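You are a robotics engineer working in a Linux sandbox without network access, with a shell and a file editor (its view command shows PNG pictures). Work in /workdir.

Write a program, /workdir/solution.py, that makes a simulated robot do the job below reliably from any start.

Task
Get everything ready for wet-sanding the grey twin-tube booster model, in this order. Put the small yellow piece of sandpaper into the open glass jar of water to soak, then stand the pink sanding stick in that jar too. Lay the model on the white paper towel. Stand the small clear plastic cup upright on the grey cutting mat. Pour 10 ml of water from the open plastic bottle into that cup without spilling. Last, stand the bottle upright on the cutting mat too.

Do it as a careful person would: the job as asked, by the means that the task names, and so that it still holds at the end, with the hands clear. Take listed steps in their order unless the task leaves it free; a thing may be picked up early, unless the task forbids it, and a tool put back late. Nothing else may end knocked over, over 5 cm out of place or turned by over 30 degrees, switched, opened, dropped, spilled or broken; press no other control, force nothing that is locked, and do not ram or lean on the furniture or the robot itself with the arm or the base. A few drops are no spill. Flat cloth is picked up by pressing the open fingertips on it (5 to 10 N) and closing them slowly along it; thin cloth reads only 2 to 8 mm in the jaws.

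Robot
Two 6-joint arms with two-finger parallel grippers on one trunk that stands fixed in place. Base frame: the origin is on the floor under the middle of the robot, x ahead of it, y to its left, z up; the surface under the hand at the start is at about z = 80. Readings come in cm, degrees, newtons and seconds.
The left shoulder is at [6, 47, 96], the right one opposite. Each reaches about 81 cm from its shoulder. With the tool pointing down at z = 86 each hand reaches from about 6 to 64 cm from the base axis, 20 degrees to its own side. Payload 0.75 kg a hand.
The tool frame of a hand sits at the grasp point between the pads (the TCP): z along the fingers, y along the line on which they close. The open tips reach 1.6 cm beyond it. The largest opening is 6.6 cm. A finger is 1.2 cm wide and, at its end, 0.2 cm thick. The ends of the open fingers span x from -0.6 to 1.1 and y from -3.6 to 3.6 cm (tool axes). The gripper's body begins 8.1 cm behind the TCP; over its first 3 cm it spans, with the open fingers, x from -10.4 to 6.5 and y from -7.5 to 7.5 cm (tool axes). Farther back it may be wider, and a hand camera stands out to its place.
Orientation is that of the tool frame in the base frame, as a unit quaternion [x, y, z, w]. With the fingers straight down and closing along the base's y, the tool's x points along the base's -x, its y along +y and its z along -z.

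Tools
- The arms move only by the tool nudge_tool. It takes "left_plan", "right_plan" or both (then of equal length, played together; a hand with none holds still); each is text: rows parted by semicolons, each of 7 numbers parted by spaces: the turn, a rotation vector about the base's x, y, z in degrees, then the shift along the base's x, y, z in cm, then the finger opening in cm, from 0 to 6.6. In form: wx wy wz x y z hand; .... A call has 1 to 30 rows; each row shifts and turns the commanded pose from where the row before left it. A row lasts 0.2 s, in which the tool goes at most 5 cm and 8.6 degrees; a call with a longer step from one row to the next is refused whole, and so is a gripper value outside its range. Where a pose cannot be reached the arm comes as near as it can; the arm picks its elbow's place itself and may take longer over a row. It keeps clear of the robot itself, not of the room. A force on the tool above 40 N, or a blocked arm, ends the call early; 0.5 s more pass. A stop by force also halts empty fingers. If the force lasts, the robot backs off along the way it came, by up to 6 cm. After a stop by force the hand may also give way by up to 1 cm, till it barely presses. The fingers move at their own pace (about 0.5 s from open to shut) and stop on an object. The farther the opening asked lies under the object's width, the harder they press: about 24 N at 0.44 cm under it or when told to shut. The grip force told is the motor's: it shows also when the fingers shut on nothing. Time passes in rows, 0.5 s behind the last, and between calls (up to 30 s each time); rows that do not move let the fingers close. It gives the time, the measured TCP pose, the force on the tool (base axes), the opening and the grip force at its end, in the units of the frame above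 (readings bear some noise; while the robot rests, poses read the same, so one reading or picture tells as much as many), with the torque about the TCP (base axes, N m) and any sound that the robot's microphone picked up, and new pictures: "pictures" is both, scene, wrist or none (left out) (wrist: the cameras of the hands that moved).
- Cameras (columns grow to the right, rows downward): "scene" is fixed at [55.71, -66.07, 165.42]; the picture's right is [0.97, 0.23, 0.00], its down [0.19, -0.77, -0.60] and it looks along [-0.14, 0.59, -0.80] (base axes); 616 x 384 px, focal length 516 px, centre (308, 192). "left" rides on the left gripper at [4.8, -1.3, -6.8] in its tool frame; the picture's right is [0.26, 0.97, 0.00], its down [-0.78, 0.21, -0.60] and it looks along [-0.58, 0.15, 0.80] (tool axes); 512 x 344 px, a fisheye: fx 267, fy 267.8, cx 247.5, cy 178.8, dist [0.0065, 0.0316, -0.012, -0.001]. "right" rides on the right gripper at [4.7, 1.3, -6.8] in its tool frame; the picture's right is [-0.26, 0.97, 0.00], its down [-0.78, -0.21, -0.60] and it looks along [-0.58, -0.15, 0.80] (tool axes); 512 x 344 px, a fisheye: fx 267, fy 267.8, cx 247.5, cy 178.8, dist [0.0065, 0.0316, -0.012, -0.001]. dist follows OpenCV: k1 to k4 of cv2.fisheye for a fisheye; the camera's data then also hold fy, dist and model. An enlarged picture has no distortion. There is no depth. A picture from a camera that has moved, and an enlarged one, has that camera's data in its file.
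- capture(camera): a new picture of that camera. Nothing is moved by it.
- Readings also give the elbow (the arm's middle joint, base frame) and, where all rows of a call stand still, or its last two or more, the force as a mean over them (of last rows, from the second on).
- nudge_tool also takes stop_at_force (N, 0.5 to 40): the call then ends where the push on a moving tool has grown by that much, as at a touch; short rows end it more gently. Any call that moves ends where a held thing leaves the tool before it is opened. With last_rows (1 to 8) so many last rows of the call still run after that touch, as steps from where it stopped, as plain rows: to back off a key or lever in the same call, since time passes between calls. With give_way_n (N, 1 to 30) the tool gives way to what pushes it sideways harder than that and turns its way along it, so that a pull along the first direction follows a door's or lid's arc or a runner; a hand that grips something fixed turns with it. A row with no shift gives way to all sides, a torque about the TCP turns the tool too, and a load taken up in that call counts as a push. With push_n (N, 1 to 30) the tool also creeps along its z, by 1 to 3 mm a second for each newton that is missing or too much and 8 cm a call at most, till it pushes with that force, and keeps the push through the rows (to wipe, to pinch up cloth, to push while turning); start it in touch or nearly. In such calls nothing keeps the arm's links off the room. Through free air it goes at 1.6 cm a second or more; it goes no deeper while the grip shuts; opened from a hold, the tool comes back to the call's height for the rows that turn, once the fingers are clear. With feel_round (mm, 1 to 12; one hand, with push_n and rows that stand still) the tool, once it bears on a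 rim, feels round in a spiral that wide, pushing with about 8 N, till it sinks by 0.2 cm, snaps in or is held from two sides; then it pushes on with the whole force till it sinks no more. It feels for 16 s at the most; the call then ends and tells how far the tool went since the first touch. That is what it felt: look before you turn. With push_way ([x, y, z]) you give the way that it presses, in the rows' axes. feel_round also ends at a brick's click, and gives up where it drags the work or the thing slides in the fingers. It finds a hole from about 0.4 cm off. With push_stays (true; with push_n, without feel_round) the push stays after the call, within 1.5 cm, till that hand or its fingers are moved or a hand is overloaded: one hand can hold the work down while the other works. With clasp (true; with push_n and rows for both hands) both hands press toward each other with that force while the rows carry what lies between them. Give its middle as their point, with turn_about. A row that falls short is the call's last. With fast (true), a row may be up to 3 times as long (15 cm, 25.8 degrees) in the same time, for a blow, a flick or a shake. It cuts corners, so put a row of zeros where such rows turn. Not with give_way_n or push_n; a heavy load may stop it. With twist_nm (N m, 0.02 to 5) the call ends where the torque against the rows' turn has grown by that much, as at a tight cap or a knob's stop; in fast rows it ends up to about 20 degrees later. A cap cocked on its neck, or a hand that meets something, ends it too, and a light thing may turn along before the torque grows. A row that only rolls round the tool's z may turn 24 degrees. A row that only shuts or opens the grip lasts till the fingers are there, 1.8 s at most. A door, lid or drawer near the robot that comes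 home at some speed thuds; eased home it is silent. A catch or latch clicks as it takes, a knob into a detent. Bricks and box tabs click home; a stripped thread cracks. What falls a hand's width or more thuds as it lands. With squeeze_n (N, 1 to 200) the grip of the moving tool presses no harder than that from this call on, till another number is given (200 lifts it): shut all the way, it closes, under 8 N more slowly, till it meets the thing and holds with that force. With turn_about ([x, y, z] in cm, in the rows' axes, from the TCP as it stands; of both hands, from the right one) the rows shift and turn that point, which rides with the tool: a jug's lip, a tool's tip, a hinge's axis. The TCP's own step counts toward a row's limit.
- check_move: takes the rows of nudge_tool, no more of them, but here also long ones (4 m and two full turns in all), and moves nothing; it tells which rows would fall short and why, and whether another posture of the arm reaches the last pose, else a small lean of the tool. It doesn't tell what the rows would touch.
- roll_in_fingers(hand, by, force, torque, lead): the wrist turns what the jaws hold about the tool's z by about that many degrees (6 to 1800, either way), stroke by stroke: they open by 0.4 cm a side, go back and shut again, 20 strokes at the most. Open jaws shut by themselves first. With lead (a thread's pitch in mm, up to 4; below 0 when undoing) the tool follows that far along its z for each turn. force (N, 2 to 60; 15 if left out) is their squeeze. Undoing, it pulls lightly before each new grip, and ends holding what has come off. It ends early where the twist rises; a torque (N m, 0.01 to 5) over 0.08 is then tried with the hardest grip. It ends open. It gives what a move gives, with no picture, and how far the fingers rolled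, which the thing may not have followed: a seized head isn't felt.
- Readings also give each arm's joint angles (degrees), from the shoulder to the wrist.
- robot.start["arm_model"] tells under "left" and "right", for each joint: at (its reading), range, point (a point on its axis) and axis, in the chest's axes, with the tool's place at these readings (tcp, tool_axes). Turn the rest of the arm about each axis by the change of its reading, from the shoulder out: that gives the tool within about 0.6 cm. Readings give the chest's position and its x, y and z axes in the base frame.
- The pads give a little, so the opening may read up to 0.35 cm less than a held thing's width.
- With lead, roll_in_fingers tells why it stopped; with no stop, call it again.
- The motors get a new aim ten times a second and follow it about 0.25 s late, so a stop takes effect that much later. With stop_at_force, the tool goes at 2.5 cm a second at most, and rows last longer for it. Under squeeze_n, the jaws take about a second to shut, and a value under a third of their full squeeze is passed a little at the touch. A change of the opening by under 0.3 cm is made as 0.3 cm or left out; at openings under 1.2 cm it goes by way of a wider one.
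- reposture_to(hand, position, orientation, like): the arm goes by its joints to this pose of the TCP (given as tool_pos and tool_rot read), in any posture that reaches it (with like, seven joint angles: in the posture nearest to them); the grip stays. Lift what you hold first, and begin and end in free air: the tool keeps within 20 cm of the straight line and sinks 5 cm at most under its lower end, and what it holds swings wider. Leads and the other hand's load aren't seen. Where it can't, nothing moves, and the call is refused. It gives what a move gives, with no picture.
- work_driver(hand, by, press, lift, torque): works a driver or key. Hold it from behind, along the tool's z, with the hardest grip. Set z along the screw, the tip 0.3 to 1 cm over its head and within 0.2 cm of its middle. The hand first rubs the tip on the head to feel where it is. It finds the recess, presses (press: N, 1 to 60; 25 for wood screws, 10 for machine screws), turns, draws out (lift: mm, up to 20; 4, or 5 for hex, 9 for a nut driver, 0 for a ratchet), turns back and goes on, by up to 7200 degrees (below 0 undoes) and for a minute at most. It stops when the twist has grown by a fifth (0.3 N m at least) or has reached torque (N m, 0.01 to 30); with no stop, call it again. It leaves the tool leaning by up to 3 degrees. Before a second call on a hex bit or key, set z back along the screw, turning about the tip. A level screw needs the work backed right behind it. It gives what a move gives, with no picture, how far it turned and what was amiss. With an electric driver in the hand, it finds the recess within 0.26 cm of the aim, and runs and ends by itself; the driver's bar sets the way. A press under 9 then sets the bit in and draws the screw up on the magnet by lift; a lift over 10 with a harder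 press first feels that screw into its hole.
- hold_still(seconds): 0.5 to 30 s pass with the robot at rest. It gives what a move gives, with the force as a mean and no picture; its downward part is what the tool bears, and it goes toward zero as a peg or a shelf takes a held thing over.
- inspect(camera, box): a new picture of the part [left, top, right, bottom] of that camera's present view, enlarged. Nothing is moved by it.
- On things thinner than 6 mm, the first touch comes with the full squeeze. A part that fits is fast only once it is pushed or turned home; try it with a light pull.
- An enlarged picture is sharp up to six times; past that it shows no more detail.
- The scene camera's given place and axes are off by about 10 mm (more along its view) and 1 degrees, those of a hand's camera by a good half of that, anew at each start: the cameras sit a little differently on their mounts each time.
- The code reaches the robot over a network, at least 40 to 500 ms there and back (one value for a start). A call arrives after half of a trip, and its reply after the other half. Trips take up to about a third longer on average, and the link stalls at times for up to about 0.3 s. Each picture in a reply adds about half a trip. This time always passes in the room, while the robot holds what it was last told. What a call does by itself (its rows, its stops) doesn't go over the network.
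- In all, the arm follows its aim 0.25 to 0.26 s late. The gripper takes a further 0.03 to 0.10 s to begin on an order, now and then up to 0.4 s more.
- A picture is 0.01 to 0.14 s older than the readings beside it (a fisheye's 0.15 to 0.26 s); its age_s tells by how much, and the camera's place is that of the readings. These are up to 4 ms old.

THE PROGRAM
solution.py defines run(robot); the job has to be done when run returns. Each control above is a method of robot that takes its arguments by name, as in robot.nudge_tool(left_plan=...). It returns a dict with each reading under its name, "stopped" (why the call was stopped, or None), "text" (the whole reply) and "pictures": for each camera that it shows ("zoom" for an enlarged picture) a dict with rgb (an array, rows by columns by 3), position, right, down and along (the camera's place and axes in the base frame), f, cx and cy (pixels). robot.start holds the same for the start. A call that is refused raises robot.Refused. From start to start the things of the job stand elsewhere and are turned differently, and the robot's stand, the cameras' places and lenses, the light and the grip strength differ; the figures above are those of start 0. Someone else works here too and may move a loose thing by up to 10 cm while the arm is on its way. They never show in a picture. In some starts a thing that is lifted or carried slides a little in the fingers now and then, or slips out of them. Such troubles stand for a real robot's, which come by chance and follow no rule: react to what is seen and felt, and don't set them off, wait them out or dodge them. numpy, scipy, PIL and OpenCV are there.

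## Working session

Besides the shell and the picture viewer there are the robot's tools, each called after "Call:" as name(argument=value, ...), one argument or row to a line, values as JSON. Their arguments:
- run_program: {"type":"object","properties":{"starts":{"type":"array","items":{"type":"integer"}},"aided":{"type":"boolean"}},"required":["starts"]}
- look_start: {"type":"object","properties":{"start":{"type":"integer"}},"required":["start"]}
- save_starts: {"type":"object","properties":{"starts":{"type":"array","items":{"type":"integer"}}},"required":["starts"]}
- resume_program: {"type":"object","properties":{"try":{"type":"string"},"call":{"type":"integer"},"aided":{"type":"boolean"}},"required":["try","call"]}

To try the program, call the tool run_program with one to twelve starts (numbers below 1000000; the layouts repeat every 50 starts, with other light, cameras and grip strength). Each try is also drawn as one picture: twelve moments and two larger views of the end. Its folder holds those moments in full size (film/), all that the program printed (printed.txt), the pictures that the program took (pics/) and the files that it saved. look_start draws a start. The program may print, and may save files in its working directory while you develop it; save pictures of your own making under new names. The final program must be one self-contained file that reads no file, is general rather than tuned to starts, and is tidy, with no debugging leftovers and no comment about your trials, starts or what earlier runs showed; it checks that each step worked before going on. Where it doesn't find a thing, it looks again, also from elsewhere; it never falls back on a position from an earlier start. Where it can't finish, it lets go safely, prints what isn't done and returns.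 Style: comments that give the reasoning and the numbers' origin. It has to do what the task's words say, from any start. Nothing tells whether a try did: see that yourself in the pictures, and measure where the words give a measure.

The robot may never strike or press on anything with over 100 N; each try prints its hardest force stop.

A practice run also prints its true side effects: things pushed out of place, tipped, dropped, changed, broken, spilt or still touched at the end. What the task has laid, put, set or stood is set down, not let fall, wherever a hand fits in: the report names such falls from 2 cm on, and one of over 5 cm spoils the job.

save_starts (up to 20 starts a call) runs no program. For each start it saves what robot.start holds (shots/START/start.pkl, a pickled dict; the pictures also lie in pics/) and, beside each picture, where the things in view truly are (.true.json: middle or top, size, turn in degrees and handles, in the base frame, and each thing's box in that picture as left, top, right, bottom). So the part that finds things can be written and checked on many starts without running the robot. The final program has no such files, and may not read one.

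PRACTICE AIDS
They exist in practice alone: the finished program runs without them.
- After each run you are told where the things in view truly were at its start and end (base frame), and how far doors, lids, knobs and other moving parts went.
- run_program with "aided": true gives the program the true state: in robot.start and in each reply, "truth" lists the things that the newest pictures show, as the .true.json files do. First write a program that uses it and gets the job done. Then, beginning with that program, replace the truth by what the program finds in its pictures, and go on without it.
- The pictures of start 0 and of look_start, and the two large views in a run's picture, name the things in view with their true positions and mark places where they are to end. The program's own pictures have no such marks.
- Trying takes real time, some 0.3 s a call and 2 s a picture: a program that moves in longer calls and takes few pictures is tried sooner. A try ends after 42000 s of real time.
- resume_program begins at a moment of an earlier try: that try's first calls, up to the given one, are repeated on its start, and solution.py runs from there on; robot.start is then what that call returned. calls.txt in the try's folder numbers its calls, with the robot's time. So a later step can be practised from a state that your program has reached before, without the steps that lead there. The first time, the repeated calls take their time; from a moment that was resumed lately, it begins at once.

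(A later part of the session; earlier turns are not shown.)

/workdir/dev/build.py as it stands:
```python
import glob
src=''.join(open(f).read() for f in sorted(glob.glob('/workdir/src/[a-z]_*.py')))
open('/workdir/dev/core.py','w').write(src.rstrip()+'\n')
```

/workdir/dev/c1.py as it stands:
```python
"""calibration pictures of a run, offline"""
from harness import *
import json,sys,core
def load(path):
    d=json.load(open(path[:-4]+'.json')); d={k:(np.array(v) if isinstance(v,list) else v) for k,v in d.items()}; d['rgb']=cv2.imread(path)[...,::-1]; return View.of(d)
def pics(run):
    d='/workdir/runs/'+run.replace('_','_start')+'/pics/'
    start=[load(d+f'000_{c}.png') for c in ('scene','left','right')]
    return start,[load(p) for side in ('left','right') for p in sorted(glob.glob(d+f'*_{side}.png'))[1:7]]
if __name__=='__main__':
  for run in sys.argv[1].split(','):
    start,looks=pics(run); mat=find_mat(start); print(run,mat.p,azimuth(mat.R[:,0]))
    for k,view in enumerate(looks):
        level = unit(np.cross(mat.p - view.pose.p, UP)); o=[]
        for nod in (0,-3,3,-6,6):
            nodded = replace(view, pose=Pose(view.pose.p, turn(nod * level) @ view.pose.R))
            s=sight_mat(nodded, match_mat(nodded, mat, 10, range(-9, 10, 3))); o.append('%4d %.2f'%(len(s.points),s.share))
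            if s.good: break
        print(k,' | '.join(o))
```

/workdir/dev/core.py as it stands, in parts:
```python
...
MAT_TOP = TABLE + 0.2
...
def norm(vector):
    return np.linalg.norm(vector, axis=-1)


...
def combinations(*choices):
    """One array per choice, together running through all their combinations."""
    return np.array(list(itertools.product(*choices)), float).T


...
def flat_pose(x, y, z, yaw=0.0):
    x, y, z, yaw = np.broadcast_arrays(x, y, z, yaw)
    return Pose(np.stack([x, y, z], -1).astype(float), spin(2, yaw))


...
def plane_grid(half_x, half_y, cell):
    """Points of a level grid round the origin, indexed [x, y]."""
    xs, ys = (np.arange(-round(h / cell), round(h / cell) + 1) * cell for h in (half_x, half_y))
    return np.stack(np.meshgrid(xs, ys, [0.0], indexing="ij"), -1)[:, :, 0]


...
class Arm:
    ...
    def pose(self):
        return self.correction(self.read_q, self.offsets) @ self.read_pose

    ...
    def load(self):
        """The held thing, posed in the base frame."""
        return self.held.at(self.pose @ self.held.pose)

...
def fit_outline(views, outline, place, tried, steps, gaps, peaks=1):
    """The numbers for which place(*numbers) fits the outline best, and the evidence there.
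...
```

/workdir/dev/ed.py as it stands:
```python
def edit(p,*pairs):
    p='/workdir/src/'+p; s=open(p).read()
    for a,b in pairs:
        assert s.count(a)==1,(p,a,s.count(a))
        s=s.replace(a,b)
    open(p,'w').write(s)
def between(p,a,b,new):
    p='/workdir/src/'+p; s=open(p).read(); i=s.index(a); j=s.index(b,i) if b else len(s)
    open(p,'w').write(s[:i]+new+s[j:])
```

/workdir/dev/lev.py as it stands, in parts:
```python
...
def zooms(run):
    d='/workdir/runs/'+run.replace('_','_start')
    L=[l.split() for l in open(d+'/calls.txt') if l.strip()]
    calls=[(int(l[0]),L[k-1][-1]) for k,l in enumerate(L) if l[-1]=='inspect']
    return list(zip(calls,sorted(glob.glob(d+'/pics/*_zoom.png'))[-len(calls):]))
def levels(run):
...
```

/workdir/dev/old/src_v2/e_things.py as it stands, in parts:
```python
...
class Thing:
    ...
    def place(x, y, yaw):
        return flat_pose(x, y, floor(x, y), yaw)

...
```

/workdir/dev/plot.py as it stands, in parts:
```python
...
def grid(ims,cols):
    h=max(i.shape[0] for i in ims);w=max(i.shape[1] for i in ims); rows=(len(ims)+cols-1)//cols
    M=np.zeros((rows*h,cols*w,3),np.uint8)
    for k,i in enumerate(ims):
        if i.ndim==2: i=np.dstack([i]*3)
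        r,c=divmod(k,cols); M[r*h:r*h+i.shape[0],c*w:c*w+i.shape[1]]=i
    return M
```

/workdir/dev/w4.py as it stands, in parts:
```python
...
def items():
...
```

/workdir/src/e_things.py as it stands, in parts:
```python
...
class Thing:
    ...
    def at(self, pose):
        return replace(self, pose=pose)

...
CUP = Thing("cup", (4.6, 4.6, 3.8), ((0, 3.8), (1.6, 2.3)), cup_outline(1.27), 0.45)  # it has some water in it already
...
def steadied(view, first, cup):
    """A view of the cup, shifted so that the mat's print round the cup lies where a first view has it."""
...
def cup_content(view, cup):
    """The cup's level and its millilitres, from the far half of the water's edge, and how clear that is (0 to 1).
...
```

```bash
cd /workdir; grep -n "def steadied" -A45 src/e_things.py; cat dev/lev5.py; cat dev/lev4.py
```

```text
117:def steadied(view, first, cup):
118-    """A view of the cup, shifted so that the mat's print round the cup lies where a first view has it."""
119-    cell, reach = 0.03, 12  # a cell is about a pixel; the search reaches over so many of them
120-    grid = cup.pose.p + plane_grid(4, 4, cell)
121-
122-    def detail(view):
123-        light = view.sample(channel(view.without([cup]), LIGHT, 1), grid)
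124-        light[~view.inside(view.pixel(grid))] = np.nan
125-        return np.nan_to_num(light - blur(light, 3))
126-
127-    score = cv2.matchTemplate(detail(view), detail(first)[reach:-reach, reach:-reach], cv2.TM_CCORR)
128-    i, j = np.unravel_index(score.argmax(), score.shape)
129-    shift = (peak(np.array([score[:, j], score[i]]))[0] - reach) * cell
130-    return replace(view, pose=view.pose.shifted([*-shift, 0]))
131-
132-
133-def cup_content(view, cup):
134-    """The cup's level and its millilitres, from the far half of the water's edge, and how clear that is (0 to 1).
135-
136-    What is blanked out of the picture is passed over, as long as a third of that edge is left.
137-    """
138-    levels = np.arange(0.6, 3.5, 0.02)
139-    outward = heading(azimuth(cup.pose.p - view.pose.p) + np.arange(-70, 71, 4))
140-    edge = cup.pose.p + np.interp(levels, *CUP_INSIDE)[:, None, None] * outward + levels[:, None, None] * UP
141-    tint = channel(without_blue(view), TINT / 0.03, 0.05 * view.focal[0] / norm(cup.middle - view.pose.p))
142-    steps = view.sample(tint, edge - 0.09 * outward) - view.sample(tint, edge + 0.09 * outward)
143-    shown = np.isfinite(steps) & view.inside(view.pixel(edge), 12)
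144-    score = np.where(shown, soften(steps), 0).sum(1) / np.maximum(shown.sum(1), len(outward) / 3)
145-    # The score's top is flat and grainy, so its middle is taken.
146-    weight = np.maximum(score - 0.7 * score.max(), 1e-9) * (np.abs(levels - levels[score.argmax()]) < 0.35)
147-    level = weight @ levels / weight.sum()
148-    bottom, top = np.interp([0, level], *CUP_INSIDE)
149-    return level, np.pi * level * (bottom ** 2 + bottom * top + top ** 2) / 3, score.max()
150-
151-
from lev import *
for run in sys.argv[1:]:
    if run=='064_4046':
        Z={c:(prev,f) for (c,prev),f in zooms(run)}; f0=load(Z[273][1]); L=[(c,Z[c][0],load(Z[c][1])) for c in Z if 272<c<400]; L=[L[0]]+[t for t in L if t[2].focal[0]/f0.focal[0]>.8]
        h,w=f0.rgb.shape[:2]; ray=f0.pose.R@np.r_[(np.array([w,h])/2-f0.centre)/f0.focal,1]; mid=f0.pose.p+ray*(MAT_TOP+2-f0.pose.p[2])/ray[2]; place=lambda a,b:flat_pose(a,b,MAT_TOP)
        cup=CUP.at(place(*fit_outline([f0],CUP.outline,place,combinations(np.arange(mid[0]-3,mid[0]+3,.3),np.arange(mid[1]-3,mid[1]+3,.3)).T,(1,1),(.3,.15,.07))[0]))
    else: cup,sure,L=levels(run)
    t=time.process_time(); ml=np.array([cup_content(steadied(t[2],L[1][2],cup),cup)[1] for t in L[1:]])
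    print(run,'%.2fs'%((time.process_time()-t)/len(ml)),' '.join('%.1f%s'%(m-ml[0],'s'*(t[1]=='hold_still')) for m,t in zip(ml,L[1:])).replace('-0.0','0').replace(' 0.0',' 0'),flush=True)
"""each cup picture: reading, and how far the mat's print has moved against the first picture (toward the far edge)"""
from lev import *
for run in sys.argv[1:]:
    cup,sure,L=levels(run); v0=L[1][2]
    grid_=cup.pose.p+plane_grid(3.6,3.6,0.03); away=heading(azimuth(cup.pose.p-v0.pose.p))
    def top(v):
        w=v.without([cup]); g=np.log(w.rgb.mean(-1)+8).astype(np.float32); px=v.pixel(grid_).astype(np.float32)
        t=cv2.remap(g,px,None,cv2.INTER_LINEAR,borderValue=np.nan); ok=np.isfinite(t); t=np.where(ok,t,0); m=ok.astype(np.float32)
        t=(blur(t,1)/np.maximum(blur(m,1),1e-3)-blur(t,5)/np.maximum(blur(m,5),1e-3))*cv2.erode(m,np.ones((7,7))); return t.astype(np.float32)
    t0=top(v0); o=[]
    for c,prev,v,lv,ml,cl in L[1:]:
        r=cv2.matchTemplate(top(v),t0[12:-12,12:-12],cv2.TM_CCORR); i,j=np.unravel_index(r.argmax(),r.shape)
        d=(np.array([peak(r[:,j][None])[0][0],peak(r[i][None])[0][0]])-12)*.03
        ml2=cup_content(v,cup.at(cup.pose.shifted([*d,0])))[1]
        o.append('%d%s:%.1f/%+.2f/%.1f'%(c,'s'*(prev=='hold_still'),ml,10*d@away[:2],ml2))
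    print(run,' '.join(o[:3]+['..']+o[3:][-15:]),flush=True)
```

```bash
cd /workdir/dev; cat lev.py; export OMP_NUM_THREADS=1; time python3 lev5.py 064_4046 064_4000 064_4041; grep -n "" ../runs/064_start4046/calls.txt | sed -n '268,420p' | cut -c1-70 | awk '{printf "%s | ", $0} NR%3==0{print ""}' | cut -c1-230
```

```text
"""levels in the cup close-ups of an unaided run: the close-ups that follow the dips"""
from c1 import *
from plot import grid
from collections import Counter
def zooms(run):
    d='/workdir/runs/'+run.replace('_','_start')
    L=[l.split() for l in open(d+'/calls.txt') if l.strip()]
    calls=[(int(l[0]),L[k-1][-1]) for k,l in enumerate(L) if l[-1]=='inspect']
    return list(zip(calls,sorted(glob.glob(d+'/pics/*_zoom.png'))[-len(calls):]))
def levels(run):
    Z=zooms(run); V=[(c,prev,load(p)) for (c,prev),p in Z]
    still=[k for k,(c,prev,v) in enumerate(V) if prev=='hold_still' and v.pose.p[2]<125 and v.focal[0]>600]
    last=V[still[-1]][2]
    S=[(c,prev,v) for c,prev,v in V if norm(v.pose.p-last.pose.p)<1.0 and abs(v.focal[0]/last.focal[0]-1)<.15 and v.pose.R[:,2]@last.pose.R[:,2]>0.999]
    h,w=last.rgb.shape[:2]
    ray=last.pose.R@np.array([(w/2-last.centre[0])/last.focal[0],(h/2-last.centre[1])/last.focal[1],1]) if hasattr(last,'centre') else last.pose.R[:,2]
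    mid=last.pose.p+ray*(MAT_TOP+2-last.pose.p[2])/ray[2]
    place=lambda a,b:flat_pose(a,b,MAT_TOP)
    xy,sure=fit_outline([S[0][2]],CUP.outline,place,combinations(np.arange(mid[0]-3,mid[0]+3,.3),np.arange(mid[1]-3,mid[1]+3,.3)).T,(1,1),(.3,.15,.07))
    cup=CUP.at(place(*xy))
    return cup,sure,[(c,prev,v,*cup_content(v,cup)) for c,prev,v in S]
if __name__=='__main__':
    cup,sure,L=levels(sys.argv[1]); print(cup.pose.p,sure)
    print(' '.join('%d%s:%.1f(%.2f)'%(c,'s'*(prev=='hold_still'),ml,cl) for c,prev,v,lv,ml,cl in L))
    ims=[]
    for c,prev,v,lv,ml,cl in L[:1]+L[-11:]:
        im=np.ascontiguousarray(np.clip(v.rgb,0,255).astype(np.uint8)[...,::-1]); im=cv2.resize(im,(330,330),interpolation=cv2.INTER_AREA); cv2.putText(im,'%d %.1f ml'%(c,ml),(4,16),0,.55,(0,0,255),2); ims.append(im)
    cv2.imwrite('m.png',grid(ims,4))
064_4046 0.03s 0.0 1.0 1.1 0.1 0.1 0.2 -0.2 -0.1 -0.2 -0.3 -0.4 -0.5 -0.3 -0.2 -0.2 -0.2 -6.8 -6.6 -0.5 -0.4 -0.4 -23.3 -23.2 -19.4 -7.0 6.4 -5.7 -5.5 -6.4 -6.9 -5.6 -23.2 -22.9 -21.4 -20.3 -19.8 -20.3s
064_4000 0.02s 0.0 0.1 0 0 0 0 0 0.1 0.1 0.1 0 0 0.1 0.1 0 0.1 0.1 0 0.1 0.1 0.1 0.1 0.1 0 0.5 1.8 2.6 4.7 6.5 7.5 8.8 7.9s 10.3 9.4s
064_4041 0.02s 0.0 0.1 0.1 0 0.1 0.1 0.1 0.1 0.1 0 0 0.1 0.1 0 0 0 0 0 0 0 0.1 0.1 0.1 0.1 0.1 0.3 4.8 7.1 8.6 7.4s 10.1 9.0s 12.8 11.7s
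268:268 384.0 s inspect | 269:269 384.1 s inspect | 270:270 384.2 s inspect | 
271:271 384.3 s inspect | 272:272 384.9 s inspect | 273:273 385.0 s inspect | 
274:274 391.2 s nudge_tool | 275:275 391.3 s inspect | 276:276 393.9 s nudge_tool | 
277:277 393.9 s inspect | 278:278 394.0 s inspect | 279:279 396.6 s nudge_tool | 
280:280 396.7 s inspect | 281:281 397.9 s nudge_tool | 282:282 397.9 s inspect | 
283:283 400.5 s nudge_tool | 284:284 400.6 s inspect | 285:285 401.6 s nudge_tool | 
286:286 401.6 s inspect | 287:287 404.2 s nudge_tool | 288:288 404.3 s inspect | 
289:289 405.5 s nudge_tool | 290:290 405.5 s inspect | 291:291 408.1 s nudge_tool | 
292:292 408.2 s inspect | 293:293 409.1 s nudge_tool | 294:294 409.2 s inspect | 
295:295 411.8 s nudge_tool | 296:296 411.8 s inspect | 297:297 412.9 s nudge_tool | 
298:298 412.9 s inspect | 299:299 415.5 s nudge_tool | 300:300 415.5 s inspect | 
301:301 416.7 s nudge_tool | 302:302 416.7 s inspect | 303:303 419.3 s nudge_tool | 
304:304 419.3 s inspect | 305:305 419.4 s inspect | 306:306 422.0 s nudge_tool | 
307:307 422.1 s inspect | 308:308 423.5 s nudge_tool | 309:309 423.5 s inspect | 
310:310 426.1 s nudge_tool | 311:311 426.1 s inspect | 312:312 426.2 s inspect | 
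313:313 428.8 s nudge_tool | 314:314 428.9 s inspect | 315:315 430.3 s nudge_tool | 
316:316 430.3 s inspect | 317:317 432.9 s nudge_tool | 318:318 433.0 s inspect | 
319:319 433.1 s inspect | 320:320 435.6 s nudge_tool | 321:321 435.7 s inspect | 
322:322 436.9 s nudge_tool | 323:323 436.9 s inspect | 324:324 439.5 s nudge_tool | 
325:325 439.6 s inspect | 326:326 439.7 s inspect | 327:327 442.3 s nudge_tool | 
328:328 442.3 s inspect | 329:329 443.5 s nudge_tool | 330:330 443.6 s inspect | 
331:331 446.1 s nudge_tool | 332:332 446.2 s inspect | 333:333 446.3 s inspect | 
334:334 448.9 s nudge_tool | 335:335 448.9 s inspect | 336:336 450.1 s nudge_tool | 
337:337 450.2 s inspect | 338:338 452.8 s nudge_tool | 339:339 452.8 s inspect | 
340:340 452.9 s inspect | 341:341 455.5 s nudge_tool | 342:342 455.5 s inspect | 
343:343 455.6 s inspect | 344:344 458.2 s nudge_tool | 345:345 458.3 s inspect | 
346:346 459.4 s nudge_tool | 347:347 459.5 s inspect | 348:348 462.1 s nudge_tool | 
349:349 462.1 s inspect | 350:350 462.2 s inspect | 351:351 464.8 s nudge_tool | 
352:352 464.9 s inspect | 353:353 466.1 s nudge_tool | 354:354 466.1 s inspect | 
355:355 468.7 s nudge_tool | 356:356 468.7 s inspect | 357:357 468.8 s inspect | 
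358:358 469.8 s nudge_tool | 359:359 469.9 s inspect | 360:360 472.5 s nudge_tool | 
361:361 472.5 s inspect | 362:362 472.6 s inspect | 363:363 475.2 s nudge_tool | 
364:364 475.2 s inspect | 365:365 476.2 s nudge_tool | 366:366 476.3 s inspect | 
367:367 478.9 s nudge_tool | 368:368 478.9 s inspect | 369:369 479.0 s inspect | 
370:370 481.6 s nudge_tool | 371:371 481.7 s inspect | 372:372 482.7 s nudge_tool | 
373:373 482.7 s inspect | 374:374 485.3 s nudge_tool | 375:375 485.3 s inspect | 
376:376 485.4 s inspect | 377:377 488.0 s nudge_tool | 378:378 488.1 s inspect | 
379:379 488.9 s nudge_tool | 380:380 488.9 s inspect | 381:381 491.5 s nudge_tool | 
382:382 491.6 s inspect | 383:383 491.7 s inspect | 384:384 494.3 s nudge_tool | 
385:385 494.3 s inspect | 386:386 494.4 s inspect | 387:387 497.0 s nudge_tool | 
388:388 497.0 s inspect | 389:389 497.1 s inspect | 390:390 499.7 s nudge_tool | 
391:391 499.8 s inspect | 392:392 499.8 s inspect | 393:393 502.4 s nudge_tool | 
394:394 502.5 s inspect | 395:395 502.6 s inspect | 396:396 505.1 s nudge_tool | 
397:397 505.2 s inspect | 398:398 508.8 s hold_still | 399:399 508.8 s inspect | 
400:400 513.4 s nudge_tool | 401:401 518.0 s nudge_tool | 402:402 518.7 s reposture_to | 
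403:403 524.9 s nudge_tool | 404:404 525.7 s nudge_tool | 405:405 529.4 s nudge_tool | 
406:406 530.2 s nudge_tool | 407:407 530.2 s inspect | 408:408 530.3 s inspect | 
409:409 530.5 s inspect | 410:410 531.8 s nudge_tool | 411:411 533.7 s nudge_tool | 
412:412 535.3 s nudge_tool | 413:413 537.2 s nudge_tool | 414:414 538.0 s reposture_to | 
415:415 543.4 s nudge_tool | 416:416 543.4 s inspect | 417:417 548.2 s nudge_tool | 
418:418 548.9 s nudge_tool | 419:419 549.0 s inspect | 420:420 549.1 s inspect | 
real	0m7.707s
user	0m6.761s
sys	0m0.814s
```

```bash
cd /workdir; cat src/d_sight.py; sed -n 1,116p src/e_things.py
```

```text
# ---------------------------------------------------------------- outlines in pictures

# Mixes of log red, green and blue. Their change across an edge depends neither on the light's colour nor
# on its strength.
LIGHT = np.array([1, 1, 1]) / 3
TINT = np.array([-1, 0.5, 0.5])  # water is blue-green, most of all at its edge
YELLOW = np.array([1, 0, -1])
PINK = np.array([1, -2, 1])


def channel(view, colour, sigma):
    return blur(np.log(view.rgb + 8) @ colour.astype(np.float32), max(sigma, 0.6))


def soften(change):
    return change / np.sqrt(1 + change * change)


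def blanked(view, colour, limit, sigma=0):
    """The picture without all that has that much more of a colour than most of it has."""
    amount = channel(view, colour, sigma)
    return replace(view, rgb=np.where((amount > np.nanmedian(amount) + limit)[..., None], np.nan, view.rgb))


def without_blue(view):
    """The bottle's deep blue ring and cap would pass for water."""
    return blanked(view, -YELLOW, 0.6)


@dataclass
class Edge:
    """Points on an outline, their outward normals, and the colour change that counts as clear there.

    A "step" has more of the colour inside than outside, a "faint" one just that much more, a "line" of some
    width more than on both sides, and "any" is a step of either sign. Two weights are for the light bench and
    for the dark mat behind it. With a thickness, the face toward the camera is meant. An edge of a round thing
    is given as it looks from the thing's x.
    """
    points: np.ndarray
    normals: np.ndarray
    colour: np.ndarray
    style: str = "step"
    weight: tuple = 1.0
    width: float = 0.0
    thickness: float = 0.0
    round: bool = False

    def agreement(self, view, poses, gap):
        """From -1 to 1 for each pose: how well the picture shows this edge, sampled that far (cm) to either side."""
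        local = view.pose.inverse() @ poses
        if self.round:
            local = local @ flat_pose(0, 0, 0, azimuth(local.inverse().p))
        sight = local[len(poses.p) // 2].inverse().p - self.points
        points = self.points + np.outer(np.sign(sight[:, 2]), UP) * self.thickness / 2
        across, along = self.normals, np.cross(self.normals, UP)
        if self.style in ("line", "any"):  # these look the same from the side as from above
            across = unit(np.cross(along, sight))
        across, along = (gap + self.width / 2) * across, 2 * gap * along
        more = {"line": [0 * across], "any": [along - across, along + across]}
        stencil = [-across, across] + more.get(self.style, [])
        image = channel(view, self.colour, 0.6 * gap * view.focal[0] / np.median(norm(local.place(points[:1]))))
        answers = []
        for some in np.array_split(np.arange(len(poses.p)), 1 + len(poses.p) // 4000):
            pixels = np.clip(view.project(local[some].place(np.vstack(points + np.array(stencil)))), -9, 9999)
            values = cv2.remap(image, pixels.astype(np.float32), None, cv2.INTER_LINEAR, borderValue=np.nan)
            answers.append(np.nan_to_num(self.answer(*np.split(values, len(stencil), 1))).mean(1))
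        return np.concatenate(answers)

    def answer(self, inner, outer, *more):
        step = inner - outer
        if self.style == "faint":
            return step * np.exp((1 - step * step) / 2)
        if self.style == "line":
            return (soften(more[0] - inner) + soften(more[0] - outer)) / 2
        if self.style == "any":  # a true edge changes across and not along; texture does both
            return soften(np.abs(step + more[0] - more[1]) / 2 - np.abs(inner + outer - more[0] - more[1]) / 2)
        return soften(step)


def ring_edge(radius, z, *args, angles=range(0, 360, 12), **options):
    outward = heading(np.array(angles))
    return Edge(radius * outward + np.multiply.outer(z, UP), outward, *args, round=True, **options)


def side_edges(x, y, z, count, *args, **options):
    """The two edges at y and -y, each reaching from -x to x."""
    along, side = combinations(np.linspace(-x, x, count), (-1, 1))
    return Edge(np.c_[along, side * y, np.full(len(side), z)], np.outer(side, Y), *args, **options)


def end_edges(*args, **options):
    edge = side_edges(*args, **options)
    return replace(edge, points=edge.points[:, [1, 0, 2]], normals=edge.normals[:, [1, 0, 2]])


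def box_outline(length, width, z, *args, **options):
    return [side_edges(0.45 * length, width / 2, z, 10, *args, **options),
            end_edges(0.3 * width, length / 2, z, 4, *args, weight=0.6, **options)]


def water_outline(radius, z, **options):
    return [ring_edge(radius, z, TINT / 0.03, **options), ring_edge(radius, z, -LIGHT / 0.08, weight=0.6, **options)]


def evidence(views, outline, poses, gap):
    """How well the views show the outline at each pose. One view gives about 0 by chance and 1 at best.

    They add up as squares, so one clear view counts for more than several vague ones. Of the views from one
    place only the best counts.
    """
    scores, middles = {}, poses.place(outline[0].points.mean(0)[None])[:, 0]
    weights = np.array([np.broadcast_to(edge.weight, 2) for edge in outline])
    for view in views:
        best = scores.setdefault(tuple(view.pose.p.round(1)), np.zeros(len(middles)))
        shown = view.inside(view.pixel(middles), -40)
        if shown.any():
            parts = [edge.agreement(view, poses[shown], gap) for edge in outline]
            best[shown] = np.maximum(best[shown], ((weights / weights.sum(0)).T @ parts).max(0))
    return np.sqrt(sum((score ** 2 for score in scores.values()), np.zeros(len(middles))))


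def fit_outline(views, outline, place, tried, steps, gaps, peaks=1):
    """The numbers for which place(*numbers) fits the outline best, and the evidence there.

    From the best few of the tried numbers it climbs on ever finer grids. The steps are the changes of each
    number that move the outline by about a centimetre.
    """
    tried, steps, found = np.atleast_2d(np.array(tried, float)), np.array(steps, float), []
    pattern = combinations(*[(-2, -1, 0, 1, 2) if step else (0,) for step in steps]).T
    worth = evidence(views, outline, place(*tried.T), gaps[0])
    for _ in range(peaks):
        best = tried[worth.argmax()]
        worth[(np.abs(tried - best) <= 2 * steps).all(1)] = -1
        for gap in gaps:
            for _ in range(3):
                near = best + pattern * steps * 0.6 * gap
                scores = evidence(views, outline, place(*near.T), gap)
                k = (scores - 1e-4 * norm(pattern)).argmax()
                best = near[k]
                if np.abs(pattern[k]).max() < 2:
                    break
        found.append((best, scores[k]))
    return max(found, key=lambda item: item[1])


# ---------------------------------------------------------------- the things

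@dataclass
class Thing:
    """A box, or a round thing with that profile (heights, radii). Its frame is at the middle of its foot."""
    name: str
    size: tuple
    profile: tuple = None
    outline: list = None
    sure: float = 0.45  # the evidence for its outline from which on it counts as seen
    pose: Pose = None

    def at(self, pose):
        return replace(self, pose=pose)

    @property
    def height(self):
        return self.size[2]

    @property
    def middle(self):
        return self.pose.p + self.pose.R[:, 2] * self.height / 2

    def sight(self, view):
        """The direction in which a camera sees its outline."""
        return unit(self.pose.place(self.outline[0].points).mean(0) - view.pose.p)

    @property
    def turning(self):
        """The turn that moves its outline by about a centimetre; 0 if it is round."""
        return 0 if self.profile else np.degrees(2.4 / self.size[0])

    def distance(self, points):
        half = np.array(self.size) / 2
        local = np.abs((points - self.middle) @ self.pose.R)
        beyond = (np.stack([norm(local[..., :2]), local[..., 2]], -1) - half[1:]) if self.profile else local - half
        return norm(np.maximum(beyond, 0)) + np.minimum(beyond.max(-1), 0)

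    @property
    def points(self):
        """Points all over it, in the frame that its pose is given in."""
        length, width, height = self.size
        if self.profile:
            heights = np.linspace(0, height, int(height / 2) + 2)
            local = np.vstack([np.zeros(3)] + [circle(np.interp(z, *self.profile), z, 10) for z in heights])
        else:
            local = box_points([(-length / 2, length / 2), (-width / 2, width / 2), (0, height)])
        return self.pose.place(local)

    def strayed(self, other):
        """How far its farthest point lies from where the other sighting has it."""
        return norm(self.points - other.points).max()


# All sizes were measured on the things themselves. The colour changes that count as clear are a third to
# a half of those that they show against the bench.
JAR_FLOOR = 0.45    # thickness
JAR_WATER = 3.9
TUBE_RADIUS = 1.5
TUBE_OFFSET = 2.22  # from the model's middle line to either tube's axis
TUBE_HEIGHT = 1.6   # of the axes; one end rests on its wider skirt
RING = np.array([0, 0, 15.2])  # middle of the blue ring that the cap left on the bottle's neck
LIP = np.array([1.3, 0, 16.3])  # where water leaves a bottle that is tilted toward its x
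LABEL_TOP = 9.8
CUP_INSIDE = ((0, 3.8), (1.44, 2.15))  # heights and inner radii


def cup_outline(level):
    """Of the water in the cup the far edge shows best. The wall shows as a dark line, inside the rim at the sides
    and under it in front. Against the mat the rim itself is a light line.
    """
    front = np.arange(-120, 121, 10)
    return water_outline(np.interp(level, *CUP_INSIDE), level, angles=range(80, 281, 10)) + [
        ring_edge(2.12, np.interp(np.abs(front), (25, 80), (3.15, 3.77)), -LIGHT / 0.12, "line", (1.6, 0.5), 0.2,
                  angles=front),
        ring_edge(2.32, 3.8, LIGHT / 0.12, "line", (0, 2.2), 0.12)]


PAPER = Thing("sandpaper", (4.8, 3.3, 0.5), None, box_outline(4.8, 3.3, 0.15, YELLOW / 0.35), 0.55)
FOLDED_PAPER = Thing(PAPER.name, (4.8, 2.4, 1.0), None, box_outline(4.8, 1.9, 0.4, YELLOW / 0.35), 0.4)
STICK = Thing("sanding stick", (14.0, 1.9, 0.8), None, box_outline(14.0, 1.75, 0.4, PINK / 0.1, thickness=0.8), 0.5)
# The towel is always a tenth lighter than the bench and a hundredth greener; most other edges are far stronger.
TOWEL = Thing("paper towel", (28.0, 15.5, 0.3), None, box_outline(28.0, 15.5, 0.1, LIGHT / 0.09, "faint")
              + box_outline(28.0, 15.5, 0.1, -PINK / 0.02, "faint"), 0.45)
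# Seen somewhat from the side, as it always is, a tube looks a little wider than it is. The gap is in shadow.
# On the towel the tubes hardly differ in lightness from their own shadow, but they are bluer.
MODEL = Thing("model", (22.2, 7.5, 3.3), None, [
    side_edges(9.5, TUBE_OFFSET + 1.04 * TUBE_RADIUS, TUBE_HEIGHT, 10, LIGHT / 0.12, "any", (0.4, 1)),
    side_edges(9.5, TUBE_OFFSET + 1.04 * TUBE_RADIUS, TUBE_HEIGHT, 10, -YELLOW / 0.02, weight=(1, 0.3)),
    side_edges(9.5, TUBE_OFFSET - 1.04 * TUBE_RADIUS, TUBE_HEIGHT, 10, -LIGHT / 0.25, weight=(0.7, 1.5)),
    side_edges(9.5, TUBE_OFFSET - 1.04 * TUBE_RADIUS, TUBE_HEIGHT, 10, YELLOW / 0.02, weight=(0.7, 0.3)),
    end_edges(TUBE_OFFSET, 11.1, TUBE_HEIGHT + 1.4, 2, LIGHT / 0.2, "any", (0.3, 0.6)),
    end_edges(TUBE_OFFSET, 11.1, TUBE_HEIGHT + 1.4, 2, -YELLOW / 0.02, weight=(0.4, 0.1))], 0.48)
JAR = Thing("jar", (6.0, 6.0, 7.4), ((0, 6.1, 6.6, 7.4), (3.0, 3.0, 2.75, 2.75)),
            water_outline(2.8, JAR_WATER) + [ring_edge(2.62, 7.35, TINT / 0.015, "line", 0.6, 0.3)], 0.5)
CUP = Thing("cup", (4.6, 4.6, 3.8), ((0, 3.8), (1.6, 2.3)), cup_outline(1.27), 0.45)  # it has some water in it already
BOTTLE = Thing("bottle", (6.2, 6.2, 16.3), ((0, 10.5, 14.5, 16.3), (3.1, 3.1, 1.4, 1.4)),
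               [ring_edge(1.5, RING[2], -YELLOW / 0.25, "line", width=0.4)], 0.5)
ARM_BASE = Thing("arm base", (20.0, 20.0, 20.0), ((0, 20), (10, 10)))
STAND = Thing("robot's stand", (60.0, 120.0, 3.4), pose=flat_pose(-10.7, 0, TABLE))  # it is higher than the bench


def paper_in_water(view, jar):
    """The points in the jar at which a picture from above shows sandpaper, and whether it has sunk.

    Dry it is about 1.0 yellower than the bench, under the blue-green water only 0.45. Its gritty side is 0.9
    darker than the bench, the water 0.3.
    """
    grid = jar.pose.p + 1.5 * UP + plane_grid(2.6, 2.6, 0.2)
    yellow, light = channel(view, YELLOW, 1.5), channel(view, LIGHT, 1.5)
    yellow = view.sample(yellow - np.median(yellow), grid)
    dark = view.sample(np.percentile(light, 80) - light, grid) * (view.sample(view.grey, grid) > FINGER_GREY)
    paper = ((yellow > 0.27) | (dark > 0.75)) & (jar.distance(grid) < -0.4)
    return grid[paper], (paper & (yellow > 0.68)).sum() < 0.3 * paper.sum()
```

```bash
cd /workdir/dev; export OMP_NUM_THREADS=1; cat > lev6.py <<'E'
from lev import *
Z={c:(prev,f) for (c,prev),f in zooms('064_4046')}
V={c:load(Z[c][1]) for c in Z if 272<c<400}
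f0=V[273]
print([(c,int(v.focal[0])) for c,v in V.items()][:14])
L=[(c,v) for c,v in V.items() if abs(v.focal[0]/f0.focal[0]-1)<.04]
ims=[]
for c,v in L[::2][:16]:
    im=np.ascontiguousarray(np.clip(v.rgb,0,255).astype(np.uint8)[...,::-1]); im=cv2.resize(im,(250,250),interpolation=cv2.INTER_AREA); cv2.putText(im,'%d'%(c),(4,16),0,.55,(0,0,255),2); ims.append(im)
cv2.imwrite('m.png',grid(ims,4)); print([c for c,v in L])
E
python3 lev6.py; cat ../runs/064_start4046/printed.txt
```

```text
[(273, 1405), (275, 601), (277, 1410), (278, 588), (280, 1410), (282, 628), (284, 1410), (286, 653), (288, 1410), (290, 660), (292, 1410), (294, 686), (296, 1410), (298, 700)]
[273, 277, 280, 284, 288, 292, 296, 300, 304, 307, 311, 314, 318, 321, 325, 328, 332, 335, 339, 342, 345, 349, 352, 356, 361, 364, 368, 371, 375, 378, 382, 385, 388, 391, 394, 397, 399]
done: sandpaper into the jar
done: sanding stick into the jar
trying again, as the right arm was stopped: stopped in row 6 (right hand): the held thing left the tool; the commanded pose is now the measured one
the model is 2.0 cm from where it was taken to be
done: model onto the towel
done: cup onto the mat
trying again, as the water's edge in the cup does not show clearly
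trying again, as the water's edge in the cup does not show clearly
poured 10.0 ml
done: 10 ml into the cup, bottle onto the mat
```

View /workdir/dev/m.png

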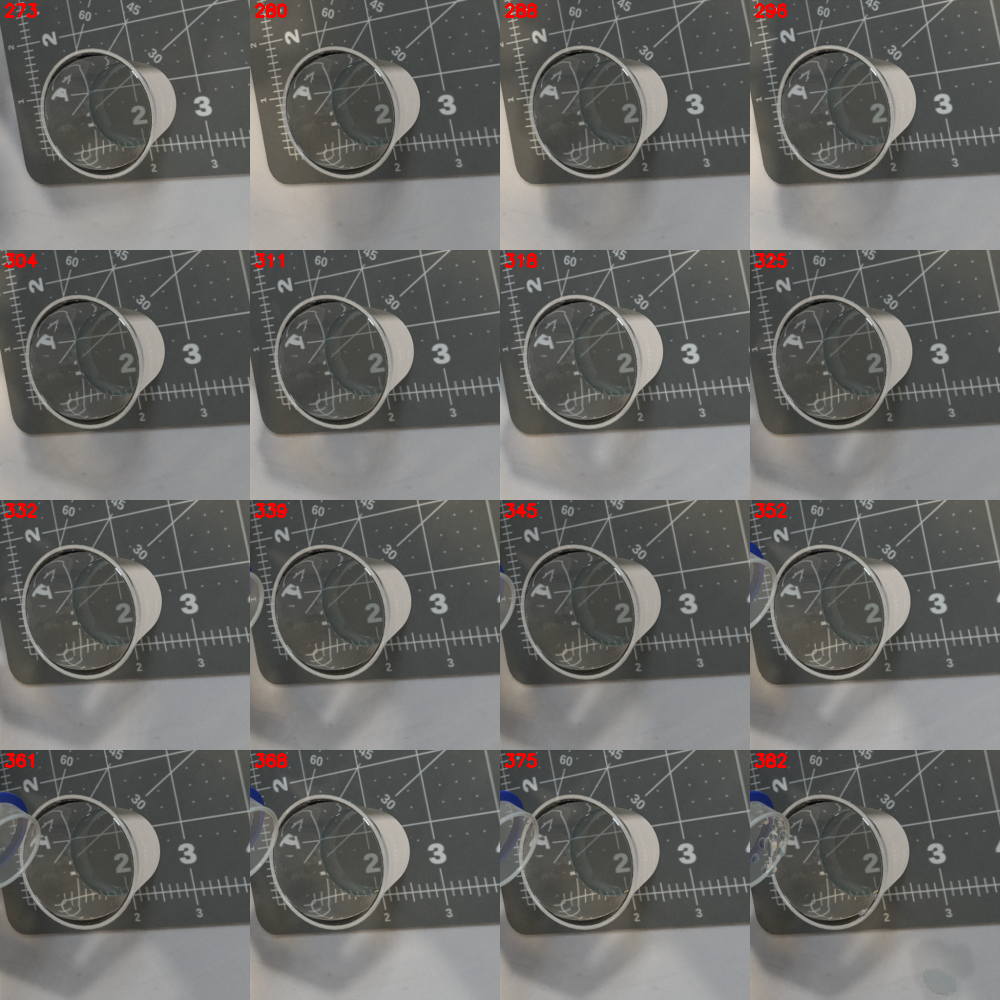

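```bash
cd /workdir/dev; export OMP_NUM_THREADS=1; python3 - <<'E'
from ed import edit
edit('e_things.py',("cell, reach = 0.03, 12  #","cell, reach = 0.03, 40  #"),("grid = cup.pose.p + plane_grid(4, 4, cell)\n\n    def detail","grid = cup.pose.p + plane_grid(5, 5, cell)\n\n    def detail"))
E
python3 build.py; cat > lev5.py <<'E'
from lev import *
for run in sys.argv[1:]:
    if run=='064_4046':
        Z={c:(prev,f) for (c,prev),f in zooms(run)}; f0=load(Z[273][1]); L=[(c,Z[c][0],load(Z[c][1])) for c in Z if 272<c<400]; L=[L[0]]+[t for t in L if abs(t[2].focal[0]/f0.focal[0]-1)<.04]
        h,w=f0.rgb.shape[:2]; ray=f0.pose.R@np.r_[(np.array([w,h])/2-f0.centre)/f0.focal,1]; mid=f0.pose.p+ray*(MAT_TOP+2-f0.pose.p[2])/ray[2]; place=lambda a,b:flat_pose(a,b,MAT_TOP)
        cup=CUP.at(place(*fit_outline([f0],CUP.outline,place,combinations(np.arange(mid[0]-3,mid[0]+3,.3),np.arange(mid[1]-3,mid[1]+3,.3)).T,(1,1),(.3,.15,.07))[0]))
    else: cup,sure,L=levels(run); L=[L[0]]+L
    t=time.process_time(); S=[steadied(t[2],L[1][2],cup) for t in L[1:]]; ml=np.array([cup_content(s,cup)[1] for s in S])
    sh=np.array([s.pose.p-t[2].pose.p for s,t in zip(S,L[1:])])
    print(run,'%.2fs max shift %.2f step %.2f'%((time.process_time()-t)/len(ml),norm(sh).max(),norm(np.diff(sh,axis=0)).max()),' '.join('%.1f%s'%(m-ml[0],'s'*(t[1]=='hold_still')) for m,t in zip(ml,L[1:])).replace('-0.0','0').replace(' 0.0',' 0'),flush=True)
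E
python3 lev5.py 064_4046 064_4000 064_4041 064_4005 064_4013 064_4022 064_4027 064_4031 064_4034 064_4048 063_2006 063_3011 063_3020
```

```text
064_4046 0.04s max shift 0.11 step 0.05 0.0 1.0 1.1 0.1 0.1 0.2 -0.2 -0.1 -0.2 -0.3 -0.4 -0.5 -0.3 -0.2 -0.2 -0.2 -6.8 -6.6 -0.5 -0.4 -0.4 -23.3 -23.2 -19.4 -7.0 6.4 -5.7 -5.5 -6.4 -6.9 -5.6 -23.2 -22.9 -21.4 -20.3 -19.8 -20.3s
064_4000 0.03s max shift 0.09 step 0.04 0.0 0 0.1 0 0 0 0 0 0.1 0.1 0.1 0.1 0 0.1 0.1 0 0 0.1 0 0.1 0.1 0.1 0.1 0.1 0 0.5 1.8 2.6 4.7 6.5 7.5 8.7 7.9s 10.3 9.4s
064_4041 0.03s max shift 0.06 step 0.05 0.0 0.1 0.1 0.2 0.1 0.1 0.1 0.2 0.1 0.1 0.1 0.1 0.2 0.1 0.1 0.1 0.1 0.1 0.1 0.1 0.1 0.2 0.1 0.2 0.1 0.1 0.4 4.9 7.1 8.7 7.4s 10.2 9.1s 12.9 11.8s
064_4005 0.03s max shift 0.06 step 0.05 0.0 0 0.1 0.1 0 0.1 0.1 0.1 0 0.1 0.1 0.1 0.1 0.1 0.1 0.1 0 0 0 0 0 0 0 0.1 0 0.2 2.3 3.8 6.2 7.4 8.6 7.9s 10.6 9.8s
064_4013 0.03s max shift 0.08 step 0.05 0.0 0 0 0 0 0 0 0 0 0 0.1 0.1 0 0 0.1 0.2 0.2 0.2 0.1 0.1 0.6 1.9 2.7 3.7 5.6 7.7 8.9 8.0s 11.2 10.4s
064_4022 0.03s max shift 0.05 step 0.04 0.0 0 0.1 0 0 0 0 -0.1 0 0 0 0 0 0 0 -0.1 0 0 0 -0.1 -0.1 -0.1 -0.1 -0.1 -0.1 -0.1 -0.1 -0.1 -0.1 1.5 3.8 4.5 4.5 7.2 8.8 7.9s 10.1 9.1s 8.9 8.8s 9.5 9.5s 9.6 9.6s 9.6 9.6s
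064_4027 0.03s max shift 0.06 step 0.05 0.0 0 0.1 0 0 0 0 0 0 0 0 0 0 0.1 0 0 0.1 0 0 0 0.1 0 0.1 0.1 0.1 0.4 0.6 3.1 4.2 5.5 7.9 9.0 8.1s 10.0 9.1s 12.2 11.3s
064_4031 0.03s max shift 0.08 step 0.05 0.0 -0.1 -0.1 0 0 -0.1 -0.1 0 0 0 0 0 0 0 0 0 0 0 0 0 0 0.1 0 0 0 0.2 2.0 2.6 4.1 5.3 7.3 7.8 8.9 7.9s 10.5 9.3s
064_4034 0.03s max shift 0.06 step 0.04 0.0 0 0 0.1 0 0 0.1 0.1 0.1 0.1 0.1 0.1 0.1 0.1 0.1 0.1 0.1 0.2 0.1 0.1 0.1 0.1 0.1 0.1 0.1 0.1 0.4 4.1 4.7 4.1 5.3 6.1 7.5 8.8 8.0s 9.9 8.9s
064_4048 0.03s max shift 0.04 step 0.02 0.0 -0.1 0 -0.1 -0.1 -0.1 -0.1 0 0 -0.1 -0.1 -0.1 -0.1 -0.1 -0.1 -0.1 -0.1 0 0 0 0 0 0 0 0 1.8 4.3 5.7 7.8 8.4 7.6s 11.1 10.1s
063_2006 0.03s max shift 0.08 step 0.04 0.0 -0.1 -0.1 0 0 0 -0.1 0 0 0 0 0 -0.1 0 0 0 0 0 0 0 0.1 0 0 0 0 0.1 0 0.1 0.5 2.6 4.4 4.8 6.1 8.3 7.2s 10.2 9.2s 12.5 11.5s
063_3011 0.03s max shift 0.05 step 0.04 0.0 0 -0.1 -0.1 -0.1 -0.1 -0.1 -0.1 -0.1 -0.1 -0.1 -0.1 -0.1 -0.1 -0.2 -0.1 -0.1 -0.1 -0.1 -0.1 -0.1 -0.2 -0.2 -0.2 -0.1 -0.2 -0.2 -0.4 6.4 10.1 9.2s
063_3020 0.03s max shift 0.04 step 0.04 0.0 -0.1 -0.1 0 -0.1 0 -0.1 -0.1 0 -0.1 0 0 0 -0.1 -0.1 0 0 0 0 0 0 0 0 0 0 0 0 0.2 2.3 4.3 6.1 7.8 9.0 8.3s 10.1 9.3s
```

```bash
cd /workdir; sed -n 1,150p src/f_bench.py
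```

```text
# ---------------------------------------------------------------- robot and bench together

# Looks at the mat that between them tell all joint offsets apart (picked for the least variance):
# waist turn from the mat's direction, reach, the fingers' azimuth from the arm's, their lean, roll.
CALIBRATION_LOOKS = [(-12, 48, 40, 20, 100), (12, 58, 40, 40, 100), (12, 58, 0, 40, 60),
                     (12, 38, -40, 40, -100), (0, 58, -40, 40, -150), (-12, 58, 40, 40, -20)]
BENCH, SCENE = "bench", "scene"
CLUTTER = 1.4       # the small tools that lie about are no higher than this
IMPOSSIBLE = -8     # worths below this mark what cannot be done
HIGH = TABLE + 25  # at this tool height the whole hand clears the 16 cm bottle, even uncalibrated


def best_option(comfort, cost):
    """Index and worth of the best option."""
    worth = np.where(comfort > 0, comfort - cost, IMPOSSIBLE - 1)
    return worth.argmax(), worth.max()


def clearance(bodies, obstacle):
    """For each body in a stack (all as points), its distance from the obstacle; infinite beyond 6 cm."""
    return cKDTree(obstacle.reshape(-1, 3)).query(bodies, distance_upper_bound=6)[0].min(1)


@dataclass(eq=False)
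class Look:
    """A calibration picture, with the joint readings that go with it."""
    arm: Arm
    read_q: np.ndarray
    view: View
    sight: MatSight


class Bench:
    def __init__(self, robot):
        self.robot = robot
        self.left, self.right = self.arms = Arm(robot, "left"), Arm(robot, "right")
        self.scene = View.of(robot.start["pictures"]["scene"])
        self.things = {}  # by name, where each was last seen or set down
        self.mat = find_mat([View.of(picture) for picture in robot.start["pictures"].values()])

    def other(self, arm):
        return self.right if arm is self.left else self.left

    def parked(self, arm):
        """A posture high up at the arm's own side, out of everything's way."""
        return arm.solve(Pose(np.array([18, 33 * arm.outward, HIGH + 11]), leaning(-56 * arm.outward, 30)))

    # -- calibration

    def calibrate(self):
        """Find the joint offsets, the cameras' true poses and the mat's, from pictures of the mat."""
        for arm in self.arms:
            arm.reposture(arm.solve(self.raised(arm, arm.pose, HIGH + 3)))
            arm.follow([arm.q, self.parked(arm)], pace=1.3)
        looks, wanting = [], self.arms
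        for aside in (0, 5, -5):
            for arm in wanting:
                looks += self.look_at_mat(arm, aside)
            agreeing = self.fit_agreeing(looks)
            for look in set(looks) - set(agreeing):  # the first fit helps to make out the mat in these
                look.sight = seek_mat(look.arm.true_view(look.view, look.read_q), self.mat)
            agreeing = self.fit_agreeing(looks)
            note("calibrated", counts=[sum(look.arm is arm for look in agreeing) for arm in self.arms])
            wanting = [arm for arm in self.arms if sum(look.arm is arm for look in agreeing) < 4]
            if not wanting:
                self.fit_scene_camera()
                return
        raise Trouble("the pictures of the mat were not good enough to calibrate the arms")

    def look_at_mat(self, arm, aside):
        """Take the arm's calibration pictures, all with the waist turned that much farther."""
        inward, to_mat, looks = -arm.outward, azimuth(self.mat.p - arm.shoulder) + aside, []
        for waist, reach, bend, lean, roll in CALIBRATION_LOOKS:
            toward = to_mat + inward * waist
            pose = Pose(at_height(arm.shoulder, HIGH) + reach * heading(toward),
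                        leaning(toward + inward * bend, lean, inward * roll))
            arm.follow([arm.q, arm.solve(pose)], pace=1.3)
            view = arm.picture()
            looks.append(Look(arm, arm.read_q, view, seek_mat(view, self.mat)))
        arm.follow([arm.q, self.parked(arm)], pace=1.3)
        return looks

    def fit_agreeing(self, looks):
        """Fit arms and mat to those of the looks that agree with each other, and return these.

        Right ones fit together to within half a pixel; a wrong one stands out by two or more.
        """
        looks = [look for look in looks if look.sight.good]
        while looks:
            errors = self.fit_arms(looks)
            if max(errors) < 1:
                break
            del looks[np.argmax(errors)]
        return looks

    def fit_arms(self, looks):
        """Set offsets, mounts and mat to what fits the looks best. Each one's misfit is returned, in pixels."""
        start = np.r_[self.mat.p[:2], MAT_TOP, azimuth(self.mat.R[:, 0])]
        # Spreads as given: a few degrees a joint, half a degree and half a cm at a camera's mount.
        spread = np.r_[[2.5] * 6, [0.55] * 6, [2.5] * 6, [0.55] * 6, 5, 5, 0.1, 5]

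        def misfits(x):
            from_base = flat_pose(*start + x[24:]).inverse()
            for look in looks:
                own = x[:12] if look.arm is self.left else x[12:24]
                yield look.sight.misfit(from_base @ look.arm.correction(look.read_q, own[:6]) @ look.view.pose
                                        @ small_pose(own[6:]))

        best = least_squares(lambda x: np.concatenate([2 * x / spread, *misfits(x)]), np.zeros(28)).x
        self.left.offsets, self.left.mount, self.right.offsets, self.right.mount = best[:24].reshape(4, 6)
        self.mat = flat_pose(*start + best[24:])
        return [np.sqrt(np.mean(pixels ** 2)) for pixels in misfits(best)]

    def fit_scene_camera(self):
        """Its given pose is 1 cm and 1 degree off. If it does not see the mat well, it is done without."""
        picture = self.robot.capture(camera="scene")["pictures"]["scene"]
        rough = seek_mat(View.of(picture), self.mat)
        if not rough.good:
            self.scene = None
            return
        self.scene = replace(self.scene, pose=self.mat @ rough.view.pose)
        sights = [sight_mat(half, self.mat, (0.3, 0.15)) for side in (-1, 1)
                  for half in self.close_ups(self.mat.p + side * 11 * self.mat.R[:, 1], 15, [SCENE])]
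        fit = least_squares(lambda x: np.concatenate([s.misfit(rough.view.pose @ small_pose(x))
                                                      for s in sights + [rough]]), np.zeros(6))
        self.scene = replace(self.scene, pose=self.mat @ rough.view.pose @ small_pose(fit.x))

    # -- pictures

    def close_ups(self, point, radius, cameras):
        """Enlarged pictures of a ball round a point, from those of these cameras that have it in view."""
        views = []
        for camera in cameras:
            whole = self.scene if camera is SCENE else replace(camera.lens, pose=camera.pose @ camera.camera)
            if whole is None or not whole.inside(whole.pixel(point), -15):
                continue
            sight = unit(point - whole.pose.p)
            across = unit(np.cross(whole.pose.R.T[:2], sight))
            pixels, size = whole.pixel(point + radius * np.vstack([across, -across])), whole.rgb.shape[1::-1]
            low, high = np.clip(pixels.min(0), 0, size), np.clip(pixels.max(0), 0, size)
            if (high - low).min() >= 16:
                reply = self.robot.inspect(camera="scene" if camera is SCENE else camera.side,
                                           box=[int(v) for v in (*low, *high)])
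                view = View.of(reply["pictures"]["zoom"])
                views.append(replace(view, pose=whole.pose) if camera is SCENE else camera.true_view(view))
        return views

    def viewpoint(self, arm, points, slant, preference=None, sweep=()):
        """A posture from which the arm's camera sees these points from above, aimed at the first; or None.
```

```bash
cd /workdir/dev; export OMP_NUM_THREADS=1; cat > lev6.py <<'E'
from lev import *
Z={c:(prev,f) for (c,prev),f in zooms('064_4046')}
V={c:load(Z[c][1]) for c in Z if 272<c<400}
f0=V[273]
L=[(c,v) for c,v in V.items() if abs(v.focal[0]/f0.focal[0]-1)<.04]
for c,v in L[::3]:
    h,w=v.rgb.shape[:2]; ray=v.pose.R@np.r_[(np.array([w,h])/2-v.centre)/v.focal,1]; mid=v.pose.p+ray*(MAT_TOP+2-v.pose.p[2])/ray[2]
    print(c,v.pose.p.round(2),mid.round(2),v.rgb.shape)
place=lambda a,b:flat_pose(a,b,MAT_TOP); v=f0
h,w=v.rgb.shape[:2]; ray=v.pose.R@np.r_[(np.array([w,h])/2-v.centre)/v.focal,1]; mid=v.pose.p+ray*(MAT_TOP+2-v.pose.p[2])/ray[2]
print(fit_outline([f0],CUP.outline,place,combinations(np.arange(mid[0]-3,mid[0]+3,.3),np.arange(mid[1]-3,mid[1]+3,.3)).T,(1,1),(.3,.15,.07)))
print(fit_outline([f0],CUP.outline,place,combinations(np.arange(mid[0]-3,mid[0]+3,.15),np.arange(mid[1]-3,mid[1]+3,.15)).T,(1,1),(.15,.07),4))
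E
python3 lev6.py; grep -n "def refine" -A22 ../src/h_look.py
```

```text
273 [ 56.21  -9.37 105.19] [54.12  0.26 82.2 ] (512, 512, 3)
284 [ 56.15  -9.32 104.74] [54.02 -0.01 82.2 ] (512, 512, 3)
296 [ 56.15  -9.31 104.59] [53.99 -0.11 82.2 ] (512, 512, 3)
307 [ 56.15  -9.27 104.49] [53.98 -0.13 82.2 ] (512, 512, 3)
318 [ 56.18  -9.28 104.4 ] [54.  -0.2 82.2] (512, 512, 3)
328 [ 56.18  -9.27 104.35] [53.99 -0.23 82.2 ] (512, 512, 3)
339 [ 56.21  -9.26 104.26] [54.01 -0.27 82.2 ] (512, 512, 3)
349 [ 56.18  -9.24 104.24] [53.98 -0.27 82.2 ] (512, 512, 3)
361 [ 56.2   -9.26 104.21] [53.99 -0.31 82.2 ] (512, 512, 3)
371 [ 56.2   -9.26 104.19] [53.99 -0.32 82.2 ] (512, 512, 3)
382 [ 56.2   -9.25 104.16] [53.99 -0.33 82.2 ] (512, 512, 3)
391 [ 56.22  -9.25 104.17] [54.   -0.32 82.2 ] (512, 512, 3)
399 [ 56.22  -9.25 104.15] [54.24  0.44 82.2 ] (512, 512, 3)
(array([54.63,  1.03]), np.float64(0.2705088946968317))
(array([54.85,  0.18]), np.float64(0.3250015648298485))
65:    def refine(self, thing, views, gaps=(0.25, 0.12)):
66-        """The same within a centimetre of where it is taken to be."""
67-        start = (*thing.pose.p[:2], azimuth(thing.pose.R[:, 0]))
68-        best, sure = fit_outline(views, thing.outline, self.place, start, (1, 1, thing.turning), gaps)
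69-        return thing.at(self.place(*best)), sure
70-
71-    def track(self, kind, views, trim=True):
72-        """Follow a thing that was moved, or else trim its place; whether these views show it is returned."""
73-        thing = self.things[kind.name]
74-        views = [view for view in views if thing.sight(view)[2] < -0.3]  # a grazing look does not tell the distance
75-        stayed, for_stayed = self.refine(thing, views)
76-        moved, for_moved = self.search(thing, views, around(thing, DISPLACED))
77-        note("track", name=kind.name, views=views, thing=thing, stayed=(stayed, for_stayed), moved=(moved, for_moved))
78-        if for_moved > 1.2 * max(thing.sure, for_stayed):
79-            print(f"the {kind.name} is {norm(moved.pose.p - thing.pose.p):.1f} cm from where it was taken to be")
80-            self.things[kind.name] = moved
81-            return True
82-        if for_stayed > 0.85 * thing.sure:
83-            self.things[kind.name] = stayed if trim else thing
84-            return True
85-        # Half hidden or in glare it shows less, but still more than any other place does.
86-        return for_stayed > max(0.55 * thing.sure, 0.9 * for_moved)
87-
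```

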